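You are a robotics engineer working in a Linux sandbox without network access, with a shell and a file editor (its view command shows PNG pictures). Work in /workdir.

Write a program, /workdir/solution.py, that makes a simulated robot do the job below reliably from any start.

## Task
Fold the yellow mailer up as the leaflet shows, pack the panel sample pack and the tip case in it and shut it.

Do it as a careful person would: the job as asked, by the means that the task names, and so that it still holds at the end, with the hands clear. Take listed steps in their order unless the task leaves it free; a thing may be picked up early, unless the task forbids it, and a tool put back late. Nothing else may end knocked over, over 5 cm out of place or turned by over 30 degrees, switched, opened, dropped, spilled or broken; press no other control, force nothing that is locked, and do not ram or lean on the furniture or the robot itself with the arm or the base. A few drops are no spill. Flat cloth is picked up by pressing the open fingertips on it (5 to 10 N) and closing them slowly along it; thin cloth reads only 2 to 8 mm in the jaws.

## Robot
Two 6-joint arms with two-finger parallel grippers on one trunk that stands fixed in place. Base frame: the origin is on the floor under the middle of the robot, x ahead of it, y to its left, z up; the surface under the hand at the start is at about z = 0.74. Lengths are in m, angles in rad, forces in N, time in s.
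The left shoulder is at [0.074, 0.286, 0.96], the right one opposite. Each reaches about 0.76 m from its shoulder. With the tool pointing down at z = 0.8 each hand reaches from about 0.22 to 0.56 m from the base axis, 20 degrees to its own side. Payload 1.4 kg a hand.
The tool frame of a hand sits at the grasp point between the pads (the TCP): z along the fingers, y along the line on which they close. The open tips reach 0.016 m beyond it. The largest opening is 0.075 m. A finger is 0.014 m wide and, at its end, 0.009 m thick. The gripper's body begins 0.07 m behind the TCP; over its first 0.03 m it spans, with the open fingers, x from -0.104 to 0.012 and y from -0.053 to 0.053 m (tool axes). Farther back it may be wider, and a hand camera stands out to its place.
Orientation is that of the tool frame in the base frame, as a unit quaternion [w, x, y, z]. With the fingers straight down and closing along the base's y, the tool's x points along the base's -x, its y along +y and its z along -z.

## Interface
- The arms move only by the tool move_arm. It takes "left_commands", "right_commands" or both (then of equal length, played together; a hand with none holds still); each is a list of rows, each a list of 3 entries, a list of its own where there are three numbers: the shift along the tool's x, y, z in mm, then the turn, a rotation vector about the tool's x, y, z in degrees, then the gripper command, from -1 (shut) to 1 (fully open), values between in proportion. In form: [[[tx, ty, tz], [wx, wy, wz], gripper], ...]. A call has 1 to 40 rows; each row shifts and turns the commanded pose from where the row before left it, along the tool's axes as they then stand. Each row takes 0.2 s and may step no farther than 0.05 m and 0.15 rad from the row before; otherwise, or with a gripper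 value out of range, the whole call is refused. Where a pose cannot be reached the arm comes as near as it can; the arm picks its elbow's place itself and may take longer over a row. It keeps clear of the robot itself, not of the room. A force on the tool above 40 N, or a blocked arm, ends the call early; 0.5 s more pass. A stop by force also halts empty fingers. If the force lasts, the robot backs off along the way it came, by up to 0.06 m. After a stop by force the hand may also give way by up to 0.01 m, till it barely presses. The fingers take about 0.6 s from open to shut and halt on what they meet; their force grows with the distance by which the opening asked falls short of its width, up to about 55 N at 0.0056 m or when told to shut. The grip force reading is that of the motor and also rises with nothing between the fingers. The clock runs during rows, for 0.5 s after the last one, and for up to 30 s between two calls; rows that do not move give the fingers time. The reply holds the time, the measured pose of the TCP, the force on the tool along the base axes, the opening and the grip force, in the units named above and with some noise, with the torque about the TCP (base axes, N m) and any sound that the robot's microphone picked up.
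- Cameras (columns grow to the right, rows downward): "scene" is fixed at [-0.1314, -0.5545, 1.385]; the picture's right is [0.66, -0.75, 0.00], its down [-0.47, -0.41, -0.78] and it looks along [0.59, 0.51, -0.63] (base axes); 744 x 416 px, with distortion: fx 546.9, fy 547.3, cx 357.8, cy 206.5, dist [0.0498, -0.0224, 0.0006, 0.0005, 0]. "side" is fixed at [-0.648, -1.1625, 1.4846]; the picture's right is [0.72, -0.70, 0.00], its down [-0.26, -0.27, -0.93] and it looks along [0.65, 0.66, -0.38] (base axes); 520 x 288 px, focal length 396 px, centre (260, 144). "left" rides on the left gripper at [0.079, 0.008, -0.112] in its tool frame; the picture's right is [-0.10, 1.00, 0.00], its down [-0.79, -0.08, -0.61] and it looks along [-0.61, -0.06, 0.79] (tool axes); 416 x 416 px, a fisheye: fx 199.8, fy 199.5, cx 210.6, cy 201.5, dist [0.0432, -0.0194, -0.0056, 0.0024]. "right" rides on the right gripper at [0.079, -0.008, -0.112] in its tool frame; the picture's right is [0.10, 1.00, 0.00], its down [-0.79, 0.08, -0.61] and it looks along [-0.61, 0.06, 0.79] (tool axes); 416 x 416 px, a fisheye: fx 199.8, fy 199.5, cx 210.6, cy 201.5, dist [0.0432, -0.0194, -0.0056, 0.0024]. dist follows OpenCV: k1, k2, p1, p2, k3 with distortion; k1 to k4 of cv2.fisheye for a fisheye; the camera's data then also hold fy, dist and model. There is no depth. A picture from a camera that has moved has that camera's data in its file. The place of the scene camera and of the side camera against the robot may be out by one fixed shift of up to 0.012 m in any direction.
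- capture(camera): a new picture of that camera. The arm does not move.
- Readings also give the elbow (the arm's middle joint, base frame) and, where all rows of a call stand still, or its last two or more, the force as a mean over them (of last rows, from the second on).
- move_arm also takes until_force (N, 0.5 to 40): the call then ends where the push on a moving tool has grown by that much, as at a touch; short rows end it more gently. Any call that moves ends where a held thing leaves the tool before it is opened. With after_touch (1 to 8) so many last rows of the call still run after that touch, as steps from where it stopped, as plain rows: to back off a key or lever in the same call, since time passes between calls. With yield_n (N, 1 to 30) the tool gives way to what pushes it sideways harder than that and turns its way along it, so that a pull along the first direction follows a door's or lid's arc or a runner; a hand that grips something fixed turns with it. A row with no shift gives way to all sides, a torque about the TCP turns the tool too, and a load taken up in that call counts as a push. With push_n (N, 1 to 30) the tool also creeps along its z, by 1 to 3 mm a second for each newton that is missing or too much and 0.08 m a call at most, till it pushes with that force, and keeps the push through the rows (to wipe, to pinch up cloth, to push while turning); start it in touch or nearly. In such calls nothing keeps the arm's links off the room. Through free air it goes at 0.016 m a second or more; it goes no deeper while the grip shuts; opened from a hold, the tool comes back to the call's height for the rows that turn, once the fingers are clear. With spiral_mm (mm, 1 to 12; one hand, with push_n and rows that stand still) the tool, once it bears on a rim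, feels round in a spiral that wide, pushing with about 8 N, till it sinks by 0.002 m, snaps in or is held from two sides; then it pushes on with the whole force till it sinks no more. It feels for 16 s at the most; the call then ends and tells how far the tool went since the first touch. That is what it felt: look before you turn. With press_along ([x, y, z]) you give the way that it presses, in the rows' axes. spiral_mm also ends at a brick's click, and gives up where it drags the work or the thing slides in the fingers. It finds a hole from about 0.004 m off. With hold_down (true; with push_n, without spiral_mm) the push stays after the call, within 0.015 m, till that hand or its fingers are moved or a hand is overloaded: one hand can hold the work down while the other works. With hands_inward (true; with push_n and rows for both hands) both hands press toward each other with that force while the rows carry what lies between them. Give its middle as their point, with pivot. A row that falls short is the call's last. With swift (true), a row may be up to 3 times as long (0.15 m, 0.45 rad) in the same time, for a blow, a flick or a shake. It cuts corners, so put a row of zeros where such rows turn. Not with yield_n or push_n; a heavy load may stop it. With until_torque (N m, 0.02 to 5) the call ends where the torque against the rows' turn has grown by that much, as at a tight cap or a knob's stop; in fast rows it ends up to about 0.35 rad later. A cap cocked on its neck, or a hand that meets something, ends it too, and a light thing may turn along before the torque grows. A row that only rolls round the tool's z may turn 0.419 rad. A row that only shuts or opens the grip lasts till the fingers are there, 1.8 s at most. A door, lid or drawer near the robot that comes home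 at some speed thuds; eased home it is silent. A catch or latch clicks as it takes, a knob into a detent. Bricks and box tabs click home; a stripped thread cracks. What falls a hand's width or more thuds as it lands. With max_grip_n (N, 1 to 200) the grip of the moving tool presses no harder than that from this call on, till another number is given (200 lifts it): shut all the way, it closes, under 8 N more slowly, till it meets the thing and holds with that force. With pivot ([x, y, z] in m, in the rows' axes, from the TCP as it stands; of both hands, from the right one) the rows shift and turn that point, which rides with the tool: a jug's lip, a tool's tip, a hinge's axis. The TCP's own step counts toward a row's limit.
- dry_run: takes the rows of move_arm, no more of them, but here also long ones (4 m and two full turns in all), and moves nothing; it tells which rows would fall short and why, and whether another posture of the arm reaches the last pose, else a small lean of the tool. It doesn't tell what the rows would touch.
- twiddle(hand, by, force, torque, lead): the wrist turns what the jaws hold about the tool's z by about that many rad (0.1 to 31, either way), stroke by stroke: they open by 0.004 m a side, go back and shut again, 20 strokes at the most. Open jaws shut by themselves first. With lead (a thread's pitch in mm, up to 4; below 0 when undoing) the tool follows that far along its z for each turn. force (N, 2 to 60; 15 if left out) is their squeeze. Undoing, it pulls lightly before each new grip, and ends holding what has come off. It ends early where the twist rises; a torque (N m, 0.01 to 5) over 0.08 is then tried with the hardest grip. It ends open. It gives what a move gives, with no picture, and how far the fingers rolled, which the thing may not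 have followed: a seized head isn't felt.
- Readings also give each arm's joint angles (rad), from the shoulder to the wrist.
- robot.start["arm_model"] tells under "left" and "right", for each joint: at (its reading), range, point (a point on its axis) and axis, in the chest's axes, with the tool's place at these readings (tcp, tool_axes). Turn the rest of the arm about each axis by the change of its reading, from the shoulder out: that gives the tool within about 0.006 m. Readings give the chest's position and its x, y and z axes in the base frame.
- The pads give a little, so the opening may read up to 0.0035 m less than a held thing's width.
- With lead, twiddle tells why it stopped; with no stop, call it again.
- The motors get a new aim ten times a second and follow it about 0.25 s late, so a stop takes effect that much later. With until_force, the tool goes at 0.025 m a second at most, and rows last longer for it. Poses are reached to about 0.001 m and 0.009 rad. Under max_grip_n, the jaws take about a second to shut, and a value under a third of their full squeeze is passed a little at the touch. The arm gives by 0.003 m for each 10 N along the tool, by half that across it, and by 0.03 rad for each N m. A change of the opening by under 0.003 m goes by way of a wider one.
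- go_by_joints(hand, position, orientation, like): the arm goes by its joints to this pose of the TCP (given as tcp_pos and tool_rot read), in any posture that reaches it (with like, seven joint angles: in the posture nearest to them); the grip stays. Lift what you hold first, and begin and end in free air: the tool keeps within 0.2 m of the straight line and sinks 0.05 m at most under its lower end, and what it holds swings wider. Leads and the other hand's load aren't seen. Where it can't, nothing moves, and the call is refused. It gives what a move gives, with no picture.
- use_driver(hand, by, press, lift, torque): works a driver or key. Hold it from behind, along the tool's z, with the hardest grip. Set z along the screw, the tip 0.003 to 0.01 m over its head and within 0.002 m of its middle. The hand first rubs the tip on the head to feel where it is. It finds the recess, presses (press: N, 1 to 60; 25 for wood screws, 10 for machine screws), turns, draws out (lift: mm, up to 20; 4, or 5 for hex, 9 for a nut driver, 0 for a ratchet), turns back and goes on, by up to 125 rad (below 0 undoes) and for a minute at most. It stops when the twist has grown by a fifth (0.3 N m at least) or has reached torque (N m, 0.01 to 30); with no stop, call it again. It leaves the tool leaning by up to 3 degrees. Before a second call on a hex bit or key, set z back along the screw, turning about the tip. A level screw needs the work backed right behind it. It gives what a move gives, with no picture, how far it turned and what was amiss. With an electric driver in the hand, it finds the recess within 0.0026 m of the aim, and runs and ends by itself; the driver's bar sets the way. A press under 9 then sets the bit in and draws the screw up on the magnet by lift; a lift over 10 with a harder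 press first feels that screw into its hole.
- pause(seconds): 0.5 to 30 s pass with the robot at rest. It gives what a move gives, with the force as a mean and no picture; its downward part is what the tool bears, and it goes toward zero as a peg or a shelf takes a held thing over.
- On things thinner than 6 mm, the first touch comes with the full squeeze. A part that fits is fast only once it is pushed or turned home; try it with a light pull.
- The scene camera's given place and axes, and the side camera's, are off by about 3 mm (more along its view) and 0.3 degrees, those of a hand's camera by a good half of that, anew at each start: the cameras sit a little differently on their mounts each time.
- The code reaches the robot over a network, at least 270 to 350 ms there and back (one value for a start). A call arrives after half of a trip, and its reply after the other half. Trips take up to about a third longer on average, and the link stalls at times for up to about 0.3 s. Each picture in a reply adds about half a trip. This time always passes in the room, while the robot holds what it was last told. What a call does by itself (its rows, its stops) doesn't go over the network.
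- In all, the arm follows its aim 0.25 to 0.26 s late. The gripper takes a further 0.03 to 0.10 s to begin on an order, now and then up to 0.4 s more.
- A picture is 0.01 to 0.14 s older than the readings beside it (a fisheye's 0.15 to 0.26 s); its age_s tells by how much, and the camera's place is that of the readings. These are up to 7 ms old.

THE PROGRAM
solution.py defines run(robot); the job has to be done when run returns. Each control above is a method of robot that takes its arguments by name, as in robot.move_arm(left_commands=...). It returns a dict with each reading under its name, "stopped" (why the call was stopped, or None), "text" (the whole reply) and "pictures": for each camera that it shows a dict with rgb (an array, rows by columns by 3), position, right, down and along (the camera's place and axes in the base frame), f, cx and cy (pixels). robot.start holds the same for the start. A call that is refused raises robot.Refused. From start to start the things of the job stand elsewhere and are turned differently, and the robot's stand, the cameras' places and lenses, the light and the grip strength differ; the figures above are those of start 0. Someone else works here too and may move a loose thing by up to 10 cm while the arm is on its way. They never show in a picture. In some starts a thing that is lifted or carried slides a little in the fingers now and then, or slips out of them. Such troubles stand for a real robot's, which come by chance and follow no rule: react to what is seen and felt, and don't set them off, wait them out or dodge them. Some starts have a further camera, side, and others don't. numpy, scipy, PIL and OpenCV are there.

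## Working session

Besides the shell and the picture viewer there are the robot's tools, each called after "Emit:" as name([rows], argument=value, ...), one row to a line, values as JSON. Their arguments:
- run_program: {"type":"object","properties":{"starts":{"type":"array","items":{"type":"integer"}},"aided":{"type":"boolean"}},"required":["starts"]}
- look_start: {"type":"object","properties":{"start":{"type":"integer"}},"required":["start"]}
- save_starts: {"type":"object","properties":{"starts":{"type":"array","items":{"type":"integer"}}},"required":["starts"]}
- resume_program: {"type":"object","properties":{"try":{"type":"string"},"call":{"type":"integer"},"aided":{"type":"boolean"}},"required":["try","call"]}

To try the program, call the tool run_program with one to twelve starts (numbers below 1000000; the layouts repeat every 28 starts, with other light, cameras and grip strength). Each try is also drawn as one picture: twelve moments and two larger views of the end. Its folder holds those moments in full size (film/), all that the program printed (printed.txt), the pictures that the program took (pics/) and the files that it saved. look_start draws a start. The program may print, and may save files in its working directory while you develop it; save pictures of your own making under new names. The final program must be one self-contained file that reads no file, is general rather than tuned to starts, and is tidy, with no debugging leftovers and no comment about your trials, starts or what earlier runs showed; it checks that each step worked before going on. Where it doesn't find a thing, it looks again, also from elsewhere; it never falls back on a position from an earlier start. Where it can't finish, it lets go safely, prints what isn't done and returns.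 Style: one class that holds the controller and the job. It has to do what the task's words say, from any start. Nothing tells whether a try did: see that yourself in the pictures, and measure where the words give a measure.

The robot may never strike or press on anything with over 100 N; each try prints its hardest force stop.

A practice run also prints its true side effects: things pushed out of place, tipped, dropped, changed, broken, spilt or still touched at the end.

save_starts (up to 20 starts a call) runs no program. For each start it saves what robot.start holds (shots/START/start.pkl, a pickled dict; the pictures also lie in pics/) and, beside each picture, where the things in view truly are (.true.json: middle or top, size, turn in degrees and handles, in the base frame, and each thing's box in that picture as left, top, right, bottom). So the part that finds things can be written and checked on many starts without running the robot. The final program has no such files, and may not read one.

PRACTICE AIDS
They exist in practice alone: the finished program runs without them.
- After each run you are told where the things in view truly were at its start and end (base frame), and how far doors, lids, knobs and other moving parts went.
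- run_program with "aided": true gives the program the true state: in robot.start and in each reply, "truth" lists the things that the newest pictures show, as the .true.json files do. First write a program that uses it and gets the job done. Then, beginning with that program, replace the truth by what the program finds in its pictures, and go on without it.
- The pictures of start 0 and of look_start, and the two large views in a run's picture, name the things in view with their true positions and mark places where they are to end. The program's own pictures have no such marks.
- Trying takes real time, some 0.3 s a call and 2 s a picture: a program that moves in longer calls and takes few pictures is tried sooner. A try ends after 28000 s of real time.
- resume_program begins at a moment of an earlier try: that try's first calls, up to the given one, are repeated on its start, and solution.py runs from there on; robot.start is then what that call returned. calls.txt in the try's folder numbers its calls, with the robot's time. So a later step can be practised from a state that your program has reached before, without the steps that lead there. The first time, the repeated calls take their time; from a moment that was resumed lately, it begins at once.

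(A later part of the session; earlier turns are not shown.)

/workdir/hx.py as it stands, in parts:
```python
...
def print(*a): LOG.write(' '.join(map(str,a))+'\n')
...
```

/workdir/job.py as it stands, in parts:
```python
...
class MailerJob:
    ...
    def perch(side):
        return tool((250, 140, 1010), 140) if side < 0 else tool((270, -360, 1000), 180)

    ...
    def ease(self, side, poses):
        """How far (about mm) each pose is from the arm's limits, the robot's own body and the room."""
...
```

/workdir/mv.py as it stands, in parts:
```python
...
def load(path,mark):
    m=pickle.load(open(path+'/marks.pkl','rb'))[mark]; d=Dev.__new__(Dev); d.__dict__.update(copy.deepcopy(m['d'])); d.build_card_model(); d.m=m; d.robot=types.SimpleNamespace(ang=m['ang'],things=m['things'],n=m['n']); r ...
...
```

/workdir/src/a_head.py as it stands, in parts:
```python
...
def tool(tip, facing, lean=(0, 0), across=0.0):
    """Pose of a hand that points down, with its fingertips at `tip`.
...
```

Emit:
run_program(starts=[24,0,19], aided=true)

```text
start 24: the program ran to its end; ended at 1167 s after 596 calls; force stops 1, the hardest at 48 N; side effects: none; picture: runs/079_start24/film.png
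truly, at the start (base frame, m): yellow mailer middle [0.398, -0.156, 0.741], turned -148.0 degrees; panel sample pack middle [0.55, 0.115, 0.749], turned 170.0 degrees; yellow mailer inside top [0.4, -0.159, 0.743], turned -148.0 degrees; tip case middle [0.737, -0.101, 0.748], turned 7.0 degrees; yellow mailer right back ear middle [0.35, -0.283, 0.741], turned to 0.0 degrees (shut 90.0, open 0.0); yellow mailer right outer wall middle [0.299, -0.219, 0.741], turned to -0.0 degrees (shut 90.0, open 0.0); yellow mailer right wall top middle [0.271, -0.236, 0.741], turned to 0.0 degrees (shut 90.0, open 0.0); yellow mailer right inner wall middle [0.243, -0.253, 0.741], turned to 0.0 degrees (shut 90.0, open 0.0); yellow mailer right lid wing middle [0.404, -0.349, 0.741], turned to 0.0 degrees (shut 90.0, open 0.0); yellow mailer back wall middle [0.443, -0.226, 0.741], turned to -0.0 degrees (shut 90.0, open 0.0); yellow mailer left front ear middle [0.446, -0.028, 0.741], turned to -0.0 degrees (shut 90.0, open 0.0); yellow mailer lid middle [0.487, -0.295, 0.741], turned to -0.0 degrees (shut 90.0, open 0.0); yellow mailer right front ear middle [0.263, -0.144, 0.741], turned to -0.0 degrees (shut 90.0, open 0.0); yellow mailer front wall middle [0.354, -0.085, 0.741], turned to 0.0 degrees (shut 90.0, open 0.0); brake nut middle [0.223, -0.407, 0.747], turned -135.0 degrees; driver card middle [0.297, -0.46, 0.76], turned -130.0 degrees
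truly, at the end (base frame, m): yellow mailer middle [0.468, -0.051, 0.741], turned -100.0 degrees; panel sample pack middle [0.6, 0.07, 0.749], turned 141.0 degrees; yellow mailer inside top [0.472, -0.052, 0.743], turned -100.0 degrees; tip case middle [0.475, -0.476, 0.748], turned -38.0 degrees; brake nut middle [0.223, -0.407, 0.747], turned -135.0 degrees; driver card middle [0.297, -0.46, 0.76], turned -130.0 degrees; wire spool middle [0.23, -0.513, 0.757], turned -135.0 degrees; pressure washer middle [0.152, -0.449, 0.744], turned -135.0 degrees; yellow mailer left front ear middle [0.449, 0.037, 0.772], turned to 93.2 degrees (shut 90.0, open 0.0); yellow mailer right wall top middle [0.447, -0.173, 0.791], turned to 55.2 degrees (shut 90.0, open 0.0); yellow mailer front wall middle [0.412, -0.042, 0.771], turned to 84.9 degrees (shut 90.0, open 0.0); yellow mailer right inner wall middle [0.452, -0.144, 0.8], turned to 60.9 degrees (shut 90.0, open 0.0); yellow mailer right lid wing middle [0.532, -0.162, 0.85], turned to 7.2 degrees (shut 90.0, open 0.0); yellow mailer right front ear middle [0.421, -0.131, 0.772], turned to 87.0 degrees (shut 90.0, open 0.0); yellow mailer right outer wall middle [0.45, -0.156, 0.765], turned to 51.6 degrees (shut 90.0, open 0.0); yellow mailer left wall top middle [0.493, 0.098, 0.742], turned to 0.2 degrees (shut 90.0, open 0.0)
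truly, parts that move: yellow mailer right back ear turns from 90 (shut) to 0 (open) degrees: 0 at the start, 0 to 0 on the way, 0 at the end; yellow mailer right outer wall turns from 90 (shut) to 0 (open) degrees: -0 at the start, -0 to -0 on the way, 0 at the end; yellow mailer right wall top turns from 90 (shut) to 0 (open) degrees: 0 at the start, 0 to 0 on the way, 0 at the end; yellow mailer right inner wall turns from 90 (shut) to 0 (open) degrees: 0 at the start, 0 to 0 on the way, 0 at the end; yellow mailer right lid wing turns from 90 (shut) to 0 (open) degrees: 0 at the start, 0 to 0 on the way, 0 at the end; yellow mailer back wall turns from 90 (shut) to 0 (open) degrees: -0 at the start, -0 to -0 on the way, -0 at the end; yellow mailer left front ear turns from 90 (shut) to 0 (open) degrees: -0 at the start, -0 to -0 on the way, 0 at the end; yellow mailer lid turns from 90 (shut) to 0 (open) degrees: -0 at the start, -0 to -0 on the way, -0 at the end
While rolling the right wall: stopped in row 11 (right hand): the force on the tool passed
Not done: rolling the right wall, rolling the left wall, packing the tip case, packing the
 fm:1 ct:1 rfw:5 fbw:2 ffw:1 flbe:1 flfe:1 frbe:1 frfe:1 rrw:3

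start 0: the program ran to its end; ended at 409 s after 230 calls; force stops 2, the hardest at 40 N; side effects: none; picture: runs/079_start0/film.png
truly, at the start (base frame, m): yellow mailer middle [0.332, -0.103, 0.741], turned 138.0 degrees; panel sample pack middle [0.489, 0.055, 0.749], turned 30.0 degrees; yellow mailer inside top [0.329, -0.106, 0.743], turned 138.0 degrees; tip case middle [0.597, -0.129, 0.748], turned 121.0 degrees; yellow mailer left back ear middle [0.358, -0.236, 0.741], turned to 0.0 degrees (shut 90.0, open 0.0); yellow mailer back wall middle [0.276, -0.165, 0.741], turned to -0.0 degrees (shut 90.0, open 0.0); yellow mailer left lid wing middle [0.294, -0.292, 0.741], turned to 0.0 degrees (shut 90.0, open 0.0); yellow mailer right front ear middle [0.307, 0.031, 0.741], turned to -0.0 degrees (shut 90.0, open 0.0); yellow mailer left outer wall middle [0.42, -0.182, 0.741], turned to -0.0 degrees (shut 90.0, open 0.0); yellow mailer right wall top middle [0.22, -0.002, 0.741], turned to -0.0 degrees (shut 90.0, open 0.0); yellow mailer right inner wall middle [0.196, 0.02, 0.741], turned to -0.0 degrees (shut 90.0, open 0.0); yellow mailer lid middle [0.221, -0.226, 0.741], turned to -0.0 degrees (shut 90.0, open 0.0); yellow mailer right outer wall middle [0.245, -0.024, 0.741], turned to -0.0 degrees (shut 90.0, open 0.0); yellow mailer left wall top middle [0.444, -0.204, 0.741], turned to 0.0 degrees (shut 90.0, open 0.0); yellow mailer left inner wall middle [0.468, -0.225, 0.741], turned to 0.0 degrees (shut 90.0, open 0.0); yellow mailer left front ear middle [0.468, -0.115, 0.741], turned to -0.0 degrees (shut 90.0, open 0.0)
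truly, at the end (base frame, m): yellow mailer middle [0.331, -0.105, 0.742], turned 137.0 degrees; panel sample pack middle [0.488, 0.136, 0.749], turned -38.0 degrees; yellow mailer inside top [0.328, -0.108, 0.743], turned 137.0 degrees; tip case middle [0.353, -0.481, 0.748], turned 81.0 degrees; yellow mailer left lid wing middle [0.29, -0.293, 0.742], turned to 0.2 degrees (shut 90.0, open 0.0); driver card middle [0.191, -0.424, 0.76], turned -130.0 degrees; yellow mailer right front ear middle [0.303, 0.026, 0.757], turned to 0.0 degrees (shut 90.0, open 0.0); yellow mailer tuck flap middle [0.165, -0.283, 0.742], turned to 0.3 degrees (shut 90.0, open 0.0); yellow mailer left back ear middle [0.355, -0.239, 0.742], turned to 0.0 degrees (shut 90.0, open 0.0); yellow mailer lid middle [0.218, -0.226, 0.742], turned to 0.2 degrees (shut 90.0, open 0.0); yellow mailer right inner wall middle [0.196, 0.02, 0.742], turned to -0.1 degrees (shut 90.0, open 0.0); yellow mailer right wall top middle [0.22, -0.002, 0.742], turned to -0.2 degrees (shut 90.0, open 0.0); wire spool middle [0.124, -0.477, 0.757], turned -135.0 degrees; yellow mailer right outer wall middle [0.244, -0.024, 0.742], turned to 0.2 degrees (shut 90.0, open 0.0); yellow mailer back wall middle [0.274, -0.166, 0.742], turned to -0.0 degrees (shut 90.0, open 0.0); yellow mailer front wall middle [0.384, -0.047, 0.758], turned to 33.5 degrees (shut 90.0, open 0.0)
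truly, parts that move: yellow mailer left back ear turns from 90 (shut) to 0 (open) degrees: 0 at the start, 0 to 0 on the way, 0 at the end; yellow mailer back wall turns from 90 (shut) to 0 (open) degrees: -0 at the start, -0 to -0 on the way, -0 at the end; yellow mailer left lid wing turns from 90 (shut) to 0 (open) degrees: 0 at the start, 0 to 0 on the way, 0 at the end; yellow mailer right front ear turns from 90 (shut) to 0 (open) degrees: -0 at the start, -0 to -0 on the way, 0 at the end; yellow mailer left outer wall turns from 90 (shut) to 0 (open) degrees: -0 at the start, -0 to 0.2 on the way, 0.2 at the end; yellow mailer right wall top turns from 90 (shut) to 0 (open) degrees: -0 at the start, -0 to -0 on the way, -0 at the end; yellow mailer right inner wall turns from 90 (shut) to 0 (open) degrees: -0 at the start, -0 to -0 on the way, -0 at the end; yellow mailer lid turns from 90 (shut) to 0 (open) degrees: -0 at the start, -0 to -0 on the way, -0 at the end
While raising the front wall: stopped in row 5 (right hand): the force on the tool passed 
While raising the front wall: stopped in row 5 (right hand): the force on the tool passed 
Not done: raising the front wall, folding the back wall, folding the front wall, folding t
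 fm:1 ct:1 rfw:6

start 19: the program ran to its end; ended at 257 s after 119 calls; force stops 0; side effects: none; picture: runs/079_start19/film.png
truly, at the start (base frame, m): yellow mailer middle [0.417, -0.006, 0.741], turned -122.0 degrees; panel sample pack middle [0.506, 0.271, 0.749], turned -19.0 degrees; yellow mailer inside top [0.421, -0.008, 0.743], turned -122.0 degrees; tip case middle [0.562, 0.352, 0.748], turned 23.0 degrees; yellow mailer right front ear middle [0.29, -0.054, 0.741], turned to -0.0 degrees (shut 90.0, open 0.0); yellow mailer right outer wall middle [0.354, -0.106, 0.741], turned to -0.0 degrees (shut 90.0, open 0.0); yellow mailer right wall top middle [0.337, -0.134, 0.741], turned to 0.0 degrees (shut 90.0, open 0.0); yellow mailer front wall middle [0.347, 0.038, 0.741], turned to 0.0 degrees (shut 90.0, open 0.0); yellow mailer right inner wall middle [0.319, -0.161, 0.741], turned to 0.0 degrees (shut 90.0, open 0.0); yellow mailer left front ear middle [0.406, 0.13, 0.741], turned to -0.0 degrees (shut 90.0, open 0.0); yellow mailer right back ear middle [0.429, -0.142, 0.741], turned to 0.0 degrees (shut 90.0, open 0.0); yellow mailer back wall middle [0.488, -0.051, 0.741], turned to -0.0 degrees (shut 90.0, open 0.0); yellow mailer left wall top middle [0.498, 0.121, 0.741], turned to 0.0 degrees (shut 90.0, open 0.0); yellow mailer left inner wall middle [0.515, 0.149, 0.741], turned to 0.0 degrees (shut 90.0, open 0.0); yellow mailer left outer wall middle [0.48, 0.094, 0.741], turned to -0.0 degrees (shut 90.0, open 0.0); brake nut middle [0.395, -0.28, 0.747], turned -90.0 degrees
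truly, at the end (base frame, m): yellow mailer middle [0.415, -0.006, 0.742], turned -123.0 degrees; panel sample pack middle [0.506, 0.271, 0.749], turned -19.0 degrees; yellow mailer inside top [0.418, -0.008, 0.743], turned -123.0 degrees; tip case middle [0.601, 0.198, 0.748], turned -55.0 degrees; feed gear middle [0.28, -0.38, 0.744], turned -90.0 degrees; brake disc middle [0.295, -0.315, 0.744], turned -90.0 degrees; feed gear middle [0.28, -0.44, 0.744], turned -90.0 degrees; pressure washer middle [0.375, -0.36, 0.744], turned -90.0 degrees; yellow mailer front wall middle [0.348, 0.037, 0.756], turned to 30.7 degrees (shut 90.0, open 0.0); feed roller middle [0.28, -0.5, 0.745], turned -90.0 degrees; brake nut middle [0.395, -0.28, 0.747], turned -90.0 degrees; yellow mailer left front ear middle [0.407, 0.128, 0.756], turned to -0.0 degrees (shut 90.0, open 0.0); wire spool middle [0.475, -0.35, 0.757], turned -90.0 degrees; yellow mailer right front ear middle [0.29, -0.055, 0.756], turned to 0.0 degrees (shut 90.0, open 0.0); feed roller middle [0.28, -0.56, 0.745], turned -90.0 degrees; yellow mailer right inner wall middle [0.316, -0.16, 0.742], turned to -0.0 degrees (shut 90.0, open 0.0)
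truly, parts that move: yellow mailer right front ear turns from 90 (shut) to 0 (open) degrees: -0 at the start, -0 to -0 on the way, 0 at the end; yellow mailer right outer wall turns from 90 (shut) to 0 (open) degrees: -0 at the start, -0 to 0.1 on the way, 0.1 at the end; yellow mailer right wall top turns from 90 (shut) to 0 (open) degrees: 0 at the start, 0 to 0 on the way, 0 at the end; yellow mailer front wall turns from 90 (shut) to 0 (open) degrees: 0 at the start, 0 to 43.4 on the way, 43.4 at the end; yellow mailer right inner wall turns from 90 (shut) to 0 (open) degrees: 0 at the start, 0 to 0 on the way, 0 at the end; yellow mailer left front ear turns from 90 (shut) to 0 (open) degrees: -0 at the start, -0 to -0 on the way, -0 at the end; yellow mailer right back ear turns from 90 (shut) to 0 (open) degrees: 0 at the start, 0 to 0 on the way, 0 at the end; yellow mailer back wall turns from 90 (shut) to 0 (open) degrees: -0 at the start, -0 to -0 on the way, -0 at the end
While raising the front wall: the right arm fell short.
While raising the front wall: the right arm fell short.
While raising the front wall: the right arm fell short.
While raising the front wall: the right arm fell short.
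Not done: raising the front wall, folding the back wall, folding the front wall, folding t
 fm:1 ct:1 rfw:6
```

```bash
cd /workdir; cat runs/079_start0/log.txt | cut -c1-130 | head -70; echo; grep -A12 "== rfw " runs/079_start19/log.txt | cut -c1-150 | head -30;  grep SHORT runs/079_start19/log.txt | head -2
```

```text
== fm call 0 t 0
gauge [ 4.3  0.5 -3.1  0.2] box [ 327.7 -103.5  743.1  137.8] {'tip case': array([ 591.9, -131.2]), 'sample pack': array([485.8,  
 end #46 
== ct call 46 t 101
stage sample pack -84 -> -37 #46 
picked w43.3 g26 #54 -11,-222,9 ln5,14 F-2,-1,2 
down w43.3 g27 #61 3,-260,9 ln15,0 F3,1,3 
stage tip case -120 -> 17 #64 
picked w26.8 g27 #73 -212,-148,4 ln11,8 F7,2,20 
down w25.2 g27 #79 -268,265,9 ln16,1 F4,1,4 
stage sample pack -36 -> -25 #82 
picked w44.1 g27 #90 5,-259,5 ln7,7 F1,0,0 
down w44.1 g26 #96 1,-280,6 ln9,4 F8,2,1 
stage sample pack -62 -> -23 #99 
picked w44.5 g27 #105 -1,-279,7 ln5,13 F4,1,0 
down w44.5 g26 #112 45,-282,8 ln-1,14 F5,2,1 
 end #115 
== rfw call 115 t 234
down w58.7 g0 #124 -33,-113,0 ln-1,-2 F-2,6,24 
shut w38.1 g5 #126 -32,-122,1 ln-2,0 F-3,0,22 
roll w16.7 g0 #128 -31,-101,6 ln-1,12 F-4,6,28 
 end #132 
== rfw2 call 132 t 263
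down w59.2 g0 #141 -34,-114,-2 ln-1,-2 F-2,3,23 
shut w57.5 g8 #143 -34,-114,-2 ln-1,-2 F-3,1,24 
roll w57.4 g14 #145 -33,-110,10 ln-1,12 F-3,4,31 F=15
roll w56.6 g10 #147 -33,-107,27 ln-1,26 F-4,8,28 F=29
  STOP#148 stopped in row 5 (right hand): the force on the tool passed its limit at 40 N (the readings are from after the
!! While raising the front wall: stopped in row 5 (right hand): the force on the tool passed its limit at 40 N (the readings are f
== rfw3 call 153 t 298
down w61.9 g0 #163 -34,-117,-1 ln-1,-2 F-1,2,17 F=15
shut w55.2 g6 #165 -33,-115,-2 ln-1,-2 F-3,0,24 
roll w54.6 g8 #167 -32,-110,10 ln-2,12 F-4,4,30 F=29
roll w54.0 g10 #169 -33,-106,27 ln-1,26 F-5,10,30 F=45
roll w51.1 g8 #171 -33,-98,39 ln-1,41 F-5,14,27 F=59
 end #175 F=29
== rfw4 call 175 t 328
down w56.4 g0 #185 -34,-111,0 ln0,-2 F-1,2,15 
shut w50.4 g5 #187 -34,-108,-2 ln-1,-3 F-2,3,25 
roll w36.5 g8 #189 -33,-98,8 ln-1,10 F-5,6,32 F=62
 end #193 F=32
== rfw5 call 193 t 352
down w54.5 g0 #203 -34,-108,-1 ln-1,-2 F-1,4,16 
  STOP#204 stopped in row 5 (right hand): the force on the tool passed its limit at 40 N (the readings are from after the
!! While raising the front wall: stopped in row 5 (right hand): the force on the tool passed its limit at 40 N (the readings are f
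  STOP#206 stopped in row 4 (right hand): the held thing left the tool; the commanded pose is now the measured one
== rfw6 call 210 t 377
down w55.5 g0 #218 -34,-110,-1 ln-1,-2 F0,3,16 
shut w51.8 g4 #220 -34,-109,0 ln-1,-2 F-1,2,17 
roll w35.8 g8 #222 -32,-99,8 ln-1,10 F-5,5,31 F=65
 end #226 F=34
!! Not done: raising the front wall, folding the back wall, folding the front wall, folding the left back ear, folding the left fr
== end call 230 t 409

== rfw call 63 t 153
  SHORT#64 left  row 14 (row 14: joint 4 at its end (1 is at the shoulder); short by 0.004 m and 0.0 rad)
  SHORT#65 right row 15 (row 15: the arm would meet the other arm; short by 0.006 m and 0.017 rad)
down w59.0 g0 #73 63,-114,-3 ln-1,-2 F-3,0,24 
shut w57.3 g7 #75 62,-114,-2 ln0,-2 F-1,-1,23 
roll w56.6 g13 #77 63,-111,11 ln-1,11 F-3,-2,25 F=13
roll w55.9 g9 #79 62,-108,27 ln-1,26 F-1,2,23 F=29
roll w50.5 g10 #81 61,-102,41 ln-2,41 F-2,5,20 F=43
 end #85 F=18
== rfw2 call 85 t 190
  SHORT#86 right row 6 (row 6: the arm would meet the other arm; short by 0.004 m and 0.087 rad)
down w60.8 g0 #95 63,-115,-1 ln0,-2 F3,1,17 
shut w55.0 g4 #97 64,-115,-2 ln0,-2 F-1,0,25 
  SHORT#64 left  row 14 (row 14: joint 4 at its end (1 is at the shoulder); short by 0.004 m and 0.0 rad)
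  SHORT#65 right row 15 (row 15: the arm would meet the other arm; short by 0.006 m and 0.017 rad)
```

```bash
cd /workdir && sed -n '/== ct /,/== rrw2/p' runs/079_start24/log.txt | cut -c1-120
```

```text
== ct call 44 t 98
stage sample pack -20 -> 16 #44 
picked w42.9 g29 #50 -270,-152,8 ln36,-35 F-2,2,2 
down w42.9 g28 #58 -288,-86,8 ln17,-44 F4,-5,2 
stage tip case -90 -> 11 #61 
picked w24.9 g27 #70 -297,126,8 ln47,-17 F2,0,5 
down w24.9 g26 #75 116,286,10 ln25,-43 F2,-3,3 
 end #78 
== rfw call 78 t 173
down w58.9 g0 #88 -36,-114,-2 ln0,-2 F-1,0,23 
shut w57.3 g6 #90 -35,-113,-3 ln0,-2 F0,0,24 
roll w56.2 g11 #92 -35,-111,10 ln-1,11 F0,-1,26 F=13
roll w55.6 g8 #94 -35,-109,27 ln-1,26 F-3,4,22 F=29
roll w33.5 g0 #96 -38,-97,34 ln-1,40 F-3,11,16 dB-1,-3,0 F=9
 end #100 
== rfw2 call 100 t 204
down w63.3 g0 #110 -34,-117,-1 ln0,-2 F0,0,18 
shut w55.2 g8 #112 -34,-117,-1 ln-1,-2 F2,0,16 dB1,-3,-1 
roll w55.1 g7 #114 -31,-111,10 ln-1,11 F-2,-1,25 dB1,-3,-1 F=21
roll w53.9 g11 #116 -33,-109,26 ln-1,26 F-3,4,22 dB1,-3,-1 F=37
roll w51.0 g11 #118 -35,-102,41 ln-1,41 F1,7,20 dB1,-3,-1 F=52
 end #122 F=23
== rfw3 call 122 t 236
down w59.0 g0 #130 -34,-113,-2 ln0,-3 F1,0,17 
shut w53.0 g7 #132 -35,-113,-1 ln0,-3 F2,0,16 dB1,-3,-1 F=20
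roll w52.7 g12 #134 -33,-109,10 ln-1,11 F-2,0,24 dB1,-3,-1 F=34
roll w51.4 g8 #136 -35,-106,25 ln-1,26 F-3,3,24 dB1,-3,-1 F=51
roll w48.2 g8 #138 -36,-99,39 ln-2,41 F-3,9,20 dB1,-3,-1 F=67
 end #142 F=33
== rfw4 call 142 t 266
down w53.9 g0 #152 -36,-109,-1 ln0,-2 F0,1,16 
shut w48.9 g5 #154 -36,-107,-3 ln0,-2 F-1,1,24 
roll w34.8 g6 #156 -37,-98,7 ln0,10 F0,4,26 F=66
 end #160 F=34
== rfw5 call 160 t 290
down w52.9 g0 #168 -34,-106,-1 ln-1,-2 F3,0,17 
shut w48.5 g4 #170 -33,-105,-3 ln-1,-3 F-1,0,25 
roll w33.3 g6 #172 -33,-97,7 ln-1,10 F0,3,24 F=68
 end #176 F=36
== fbw call 176 t 311
front w3.2 g13 #185 49,-55,26 ln0,0 F1,0,-2 dB-1,1,0 tilt5 B=4 F=84
placed w3.2 g13 #192 50,-56,21 ln0,-1 F0,0,3 dB0,0,0 tilt4 
placed w3.2 g13 #196 51,-56,19 ln1,-1 F-1,0,3 dB0,0,0 tilt3 
room book 10 [ 328. -177.  742.  -77.] #196 dB0,0,0 tilt3 
pinned w0.4 g36 #206 -58,94,2 ln-39,11 F-12,-2,22 dB1,-0,0 tilt3 
swing106 w3.1 g15 #208 55,65,121 ln0,15 F2,-8,2 dB4,58,2 tilt90 B=90 F=16
swing128 w3.0 g14 #213 54,69,100 ln1,23 F-1,-12,11 dB1,92,-1 tilt55 B=55 F=58
swing152 w2.7 g12 #215 53,137,53 ln1,13 F2,-8,3 dB3,186,-2 tilt21 B=43 F=82
swing115 w2.7 g13 #218 55,97,93 ln0,10 F-1,7,-1 dB6,133,-1 tilt46 B=46 F=53
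swing85 w2.7 g12 #221 54,50,55 ln1,-6 F0,4,0 dB4,103,-1 tilt22 B=41 F=62
swing55 w2.7 g13 #223 53,2,13 ln0,-22 F0,1,3 dB3,63,0 F=68
swing30 w2.7 g12 #225 52,-48,70 ln1,-10 F0,-3,1 dB1,2,-1 tilt31 F=49
swing6 w2.7 g13 #227 51,-62,28 ln1,0 F-1,-4,2 dB1,-6,-1 tilt8 F=82
placed w2.7 g13 #230 51,-55,28 ln1,0 F-1,-4,2 dB0,0,0 tilt8 
 end #234 F=45
== fbw2 call 234 t 461
room book 11 [ 327. -179.  742.  -77.] #234 
front w2.8 g18 #245 50,-56,23 ln0,1 F-1,-2,1 dB2,-0,1 tilt6 B=39 F=84
pinned w0.4 g36 #258 -60,93,1 ln-39,11 F-10,0,20 dB0,0,0 tilt4 B=4 F=86
swing106 w3.2 g20 #260 52,63,121 ln0,18 F1,-9,-1 dB3,56,2 tilt89 B=89 fe-=-4 F=19
swing128 w3.0 g18 #265 51,103,112 ln0,16 F-1,-2,12 dB2,83,1 tilt117 B=117 fe-=0 F=-13
swing152 w2.6 g17 #267 51,152,77 ln0,11 F-2,1,17 dB2,106,1 tilt150 o+=-3 B=140 lid=10 F=-50
swing115 w2.5 g17 #270 51,99,115 ln0,11 F-1,5,4 dB3,78,0 tilt111 B=111 lid=1 F=-11
swing85 w2.6 g18 #273 51,62,119 ln0,-8 F-1,3,15 dB3,61,0 tilt94 B=94 F=-13
swing55 w2.6 g18 #275 51,-15,98 ln0,-19 F-1,2,3 dB3,24,-1 tilt51 o+=1 B=70 F=20
swing30 w2.6 g17 #277 48,-42,72 ln0,-10 F-1,-1,2 dB1,7,-1 tilt33 F=47
swing6 w2.6 g18 #279 48,-57,31 ln0,0 F-1,-4,4 dB-0,-2,-1 tilt9 F=81
placed w2.6 g18 #282 49,-54,31 ln0,0 F-1,-4,4 dB0,1,0 tilt9 
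 end #286 F=40
== ffw call 286 t 580
front w2.8 g15 #295 -50,-53,24 ln0,0 F-2,0,1 dB-1,2,0 tilt5 F=85
placed w2.8 g16 #302 -50,-54,20 ln0,0 F0,-2,3 dB0,0,0 tilt2 F=87
room front 26 [ 346. -143.  742.  -75.] #302 dB0,0,0 tilt2 
pinned w0.4 g37 #317 -62,21,0 ln-30,-9 F-8,-3,25 F=50
over w0.0 g38 #324 52,-24,26 ln31,3 F4,-2,8 fe-=-35 fe+=-35 F=148
 end #331 fe-=-18 fe+=-18 F=72
== flbe call 331 t 696
upright front w2.3 g50 #339 38,-57,24 ln27,-7 F1,0,3 F=84
placed w2.3 g50 #345 37,-57,25 ln27,-6 F1,0,1 
room ears 30 [ 361. -141.  742.  -86.] #345 
back ear- w0.4 g37 #351 -109,25,27 ln-44,-26 F1,2,0 B=89 be-=62
back ear- w0.4 g36 #363 -54,34,24 ln-44,-25 F-3,-2,1 B=76 be-=154
 end #369 B=72 be-=86
== flfe call 369 t 780
front ear- w0.4 g37 #375 -56,-29,22 ln-43,16 F-5,-3,1 dB4,10,-2 fe-=160
 end #381 fe-=94
== frbe call 381 t 804
upright front w2.3 g50 #395 -37,-54,25 ln-27,-7 F-1,-1,0 dB-3,3,2 
placed w2.3 g50 #401 -36,-58,30 ln-27,-6 F1,0,0 dB0,0,0 tilt3 F=80
room ears 22 [412. -63. 742. -97.] #401 dB0,0,0 tilt3 
back ear+ w0.1 g35 #407 109,25,29 ln44,-28 F2,3,-3 dB-2,-6,0 be+=56 B=92 F=86
back ear+ w0.1 g35 #419 55,34,24 ln45,-25 F3,-2,3 dB-2,2,0 tilt2 be+=150 B=80 F=83
 end #425 dB0,0,0 tilt2 be+=87 B=73
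== frfe call 425 t 887
front ear+ w0.1 g35 #431 55,-31,23 ln43,16 F1,-3,1 dB-6,5,2 fe+=160
 end #437 dB0,0,0 tilt2 fe+=93
== rrw call 437 t 912
room roll 18 [414. -56. 742. -96.] #437 dB0,0,0 tilt2 
ear w1.4 g50 #449 -84,32,38 ln0,-25 F-1,-4,1 dB3,2,2 be-=89
under w0.1 g35 #461 197,-11,12 ln44,-39 F1,0,-3 dB-1,3,0 tilt12 B=93 o-=12
raised w9.8 g0 #468 137,-6,63 ln41,-38 F3,1,2 dB2,3,0 o+=60 t+=5 i+=4 o-=1
over w39.8 g0 #472 128,-14,37 ln12,-32 F24,-8,10 dB-45,8,-6 o+=56 t+=14 i+=15 fe-=106 be-=107
wrapped w31.7 g0 #475 132,-21,15 ln-11,-31 F10,-1,6 dB-49,6,-9 o+=14 t+=102 i+=20 fe-=108 be-=110
pinched w0.0 g37 #478 99,-20,9 ln-4,-31 F11,-3,4 dB-49,7,-10 t+=96
 end #485 be+=89 o+=82 t+=50 i+=14 w+=-4 F=85 be-=113
== rrw2 call 485 t 992
```

```bash
cd /workdir && cat mont.py; ls runs/079_start24/pics | grep png | tail -70 | head -30 | tr '\n' ' '; sed -n '455,480p' runs/079_start24/calls.txt | cut -c1-100; grep -A12 "#3[01][0-9]" runs/057_start24/printed.txt | head -14 | cut -c1-130
```

```text
"montage of a run's pictures: mont.py RUN n1 n2 .. (call numbers); scene pictures are cropped round the box"
import sys,glob,json,cv2,numpy as np
d=glob.glob(f'/workdir/runs/{sys.argv[1]}*')[0]; fs=sorted(glob.glob(d+'/pics/*.png')); T=[]
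for a in sys.argv[2:]:
    f=glob.glob(d+f'/film/{a[1:]}*')[0] if a[0]=='f' else min(fs,key=lambda f:abs(int(f.split('/')[-1].split('_')[0])-int(a)))
    im=cv2.imread(f)
    if im.shape[1]>im.shape[0]:
        y=(np.minimum(im[...,2],im[...,1]).astype(int)-im[...,0]>50); y[:,int(.62*im.shape[1]):]=0; r,c=np.nonzero(y); S=int(im.shape[0]*.62)
        r0=int(np.clip(np.median(r)-S*.58,0,im.shape[0]-S)); c0=int(np.clip(np.median(c)-S/2,0,im.shape[1]-S)); im=im[r0:r0+S,c0:c0+S]
    im=cv2.resize(im,(340,340),interpolation=cv2.INTER_CUBIC); cv2.putText(im,f.split('/')[-1][:9],(4,14),0,.5,(0,0,255),1); T.append(im)
n=min(4,len(T)); T+=[0*T[0]]*(-len(T)%n)
cv2.imwrite('/workdir/v/m.png',np.vstack([np.hstack(T[i:i+n]) for i in range(0,len(T),n)]))
436_right.png 437_scene.png 440_scene.png 445_right.png 446_scene.png 448_right.png 449_scene.png 452_scene.png 457_right.png 458_scene.png 462_left.png 463_scene.png 465_left.png 466_scene.png 470_scene.png 475_left.png 476_scene.png 478_right.png 479_scene.png 482_scene.png 489_scene.png 493_scene.png 496_scene.png 499_scene.png 505_right.png 506_scene.png 509_left.png 510_scene.png 513_left.png 514_scene.png 455 940.0 s capture
456 943.3 s move_arm
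457 943.6 s capture
458 944.1 s capture
459 945.4 s move_arm
460 948.6 s move_arm
461 948.9 s capture
462 950.3 s move_arm
463 952.5 s move_arm
464 954.1 s move_arm
465 955.3 s move_arm
466 958.5 s move_arm
467 960.7 s move_arm
468 961.0 s capture
469 962.8 s move_arm
470 966.3 s move_arm
471 967.9 s move_arm
472 968.1 s capture
473 969.9 s move_arm
474 973.0 s move_arm
475 973.3 s capture
476 980.6 s move_arm
477 982.4 s move_arm
478 982.7 s capture
479 985.0 s move_arm
480 987.1 s move_arm
D w42 g0 #302 tip[91 -4 49] ln[ 23 -36] F[1 2 0] dB[ 5  6 -1] tilt0 be+=90 o+=90 t+=87 i+=8
F w32 g1 #305 tip[89 -4 20] ln[  1 -34] F[ 1 -2  3] dB[ 5  6 -1] tilt0 t+=93 i+=59
== F call 305 t 622
10 w20 g5 #307 tip[81 -5 21] ln[  1 -34] F[-1  3 -1] dB[ 5  6 -2] tilt0 t+=85 i+=81
shut6 w20 g4 #309 tip[81 -4 21] ln[  1 -34] F[-2  2  0] dB[ 5  6 -2] tilt0 
down w20 g6 #311 tip[82 -4 15] ln[  2 -34] F[-3 -4 12] dB[ 5  6 -2] tilt0 
14 w20 g7 #314 tip[79 -4 16] ln[  1 -34] F[ 0 -1  4] dB[ 5  6 -2] tilt0 
28 w28 g1 #316 tip[ 77 -11  17] ln[  0 -32] F[-1  3 -2] dB[ 5  6 -2] tilt0 i+=77
10 w18 g8 #318 tip[ 82 -12  16] ln[  0 -32] F[-1  1  1] dB[ 5  6 -2] tilt0 t+=78 i+=92
shut12 w17 g8 #320 tip[ 83 -11  17] ln[  0 -32] F[ 0 -2  1] dB[ 5  6 -2] tilt0 t+=75 i+=96
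down w17 g8 #322 tip[ 84 -10  11] ln[  2 -33] F[-3 -4 12] dB[ 5  6 -2] tilt0 i+=97
14 w16 g7 #325 tip[ 82 -10  11] ln[  1 -33] F[ 1 -3  4] dB[ 5  7 -2] tilt0 t+=71 i+=102
28 w28 g1 #327 tip[ 77 -11  16] ln[ -1 -33] F[ 1  0 -3] dB[ 5  6 -2] tilt1 o+=89 t+=75 i+=86
  STOP#328 stopped in row 7 (right hand): the held thing left the tool; the commanded pose is now the measured one
```

```bash
cd /workdir && python3 mont.py 079_start24 470 482 489 493
```

```text
(no output)
```

View /workdir/v/m.png

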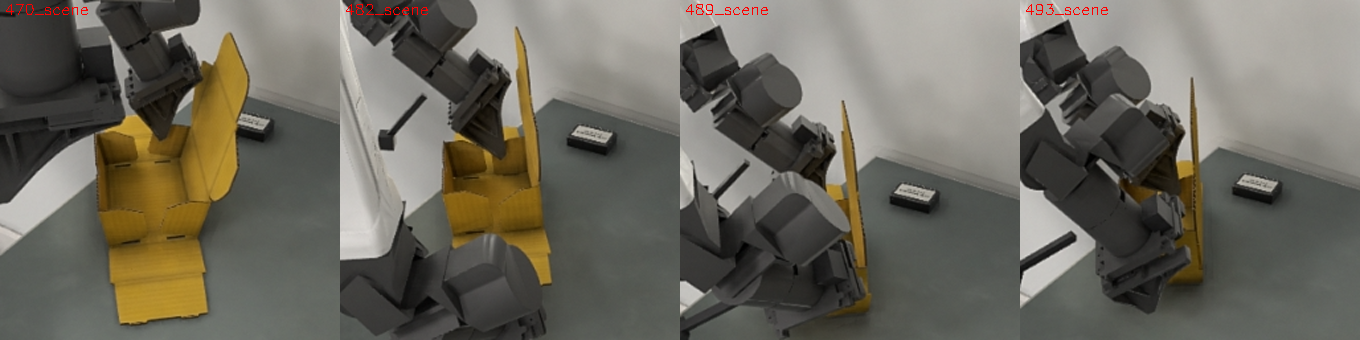

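```bash
cd /workdir && cat > t7.py <<'EOF'
from mv import *
d=load('runs/079_start19','rfw'); d.holding={}
for side in (-1,1):
  f=d.arms[side]['points'][0]; print(side,f,d.arms[side]['range'].round(2).tolist())
d.walls=[]
for z in (940,970,1000):
  for ln in (0,-12,-25):
    print(z,ln,[int(d.ease(-1,tool((60+r,300,z),180,(ln,0)))) for r in range(180,340,20)])
print(d.ease(-1,d.perch(-1)),d.ease(1,d.perch(1)))
EOF
python3 t7.py
```

```text
-1 [ 60.7 300.1 918.9] [[-2.58, 3.02], [-1.54, 2.06], [0.03, 3.05], [-1.54, 1.54], [0.03, 3.11], [-2.06, 2.06]]
1 [  60.5 -299.9  918.9] [[-2.58, 3.02], [-1.54, 2.06], [0.03, 3.05], [-1.54, 1.54], [0.03, 3.11], [-2.06, 2.06]]
940 0 [13, 29, 30, 30, 29, 27, 25, 22]
940 -12 [-16, 3, 23, 43, 52, 52, 52, 51]
940 -25 [-42, -22, -2, 17, 37, 57, 77, 82]
970 0 [13, 15, 16, 16, 15, 14, 12, 9]
970 -12 [-16, 3, 23, 37, 38, 39, 38, 37]
970 -25 [-42, -22, -2, 17, 37, 57, 67, 68]
1000 0 [1, 2, 2, 2, 1, 0, -1, -5]
1000 -12 [-16, 3, 22, 23, 24, 25, 25, 23]
1000 -25 [-42, -22, -2, 17, 37, 52, 54, 55]
-2.1078273934596 2.9092331418151542
```

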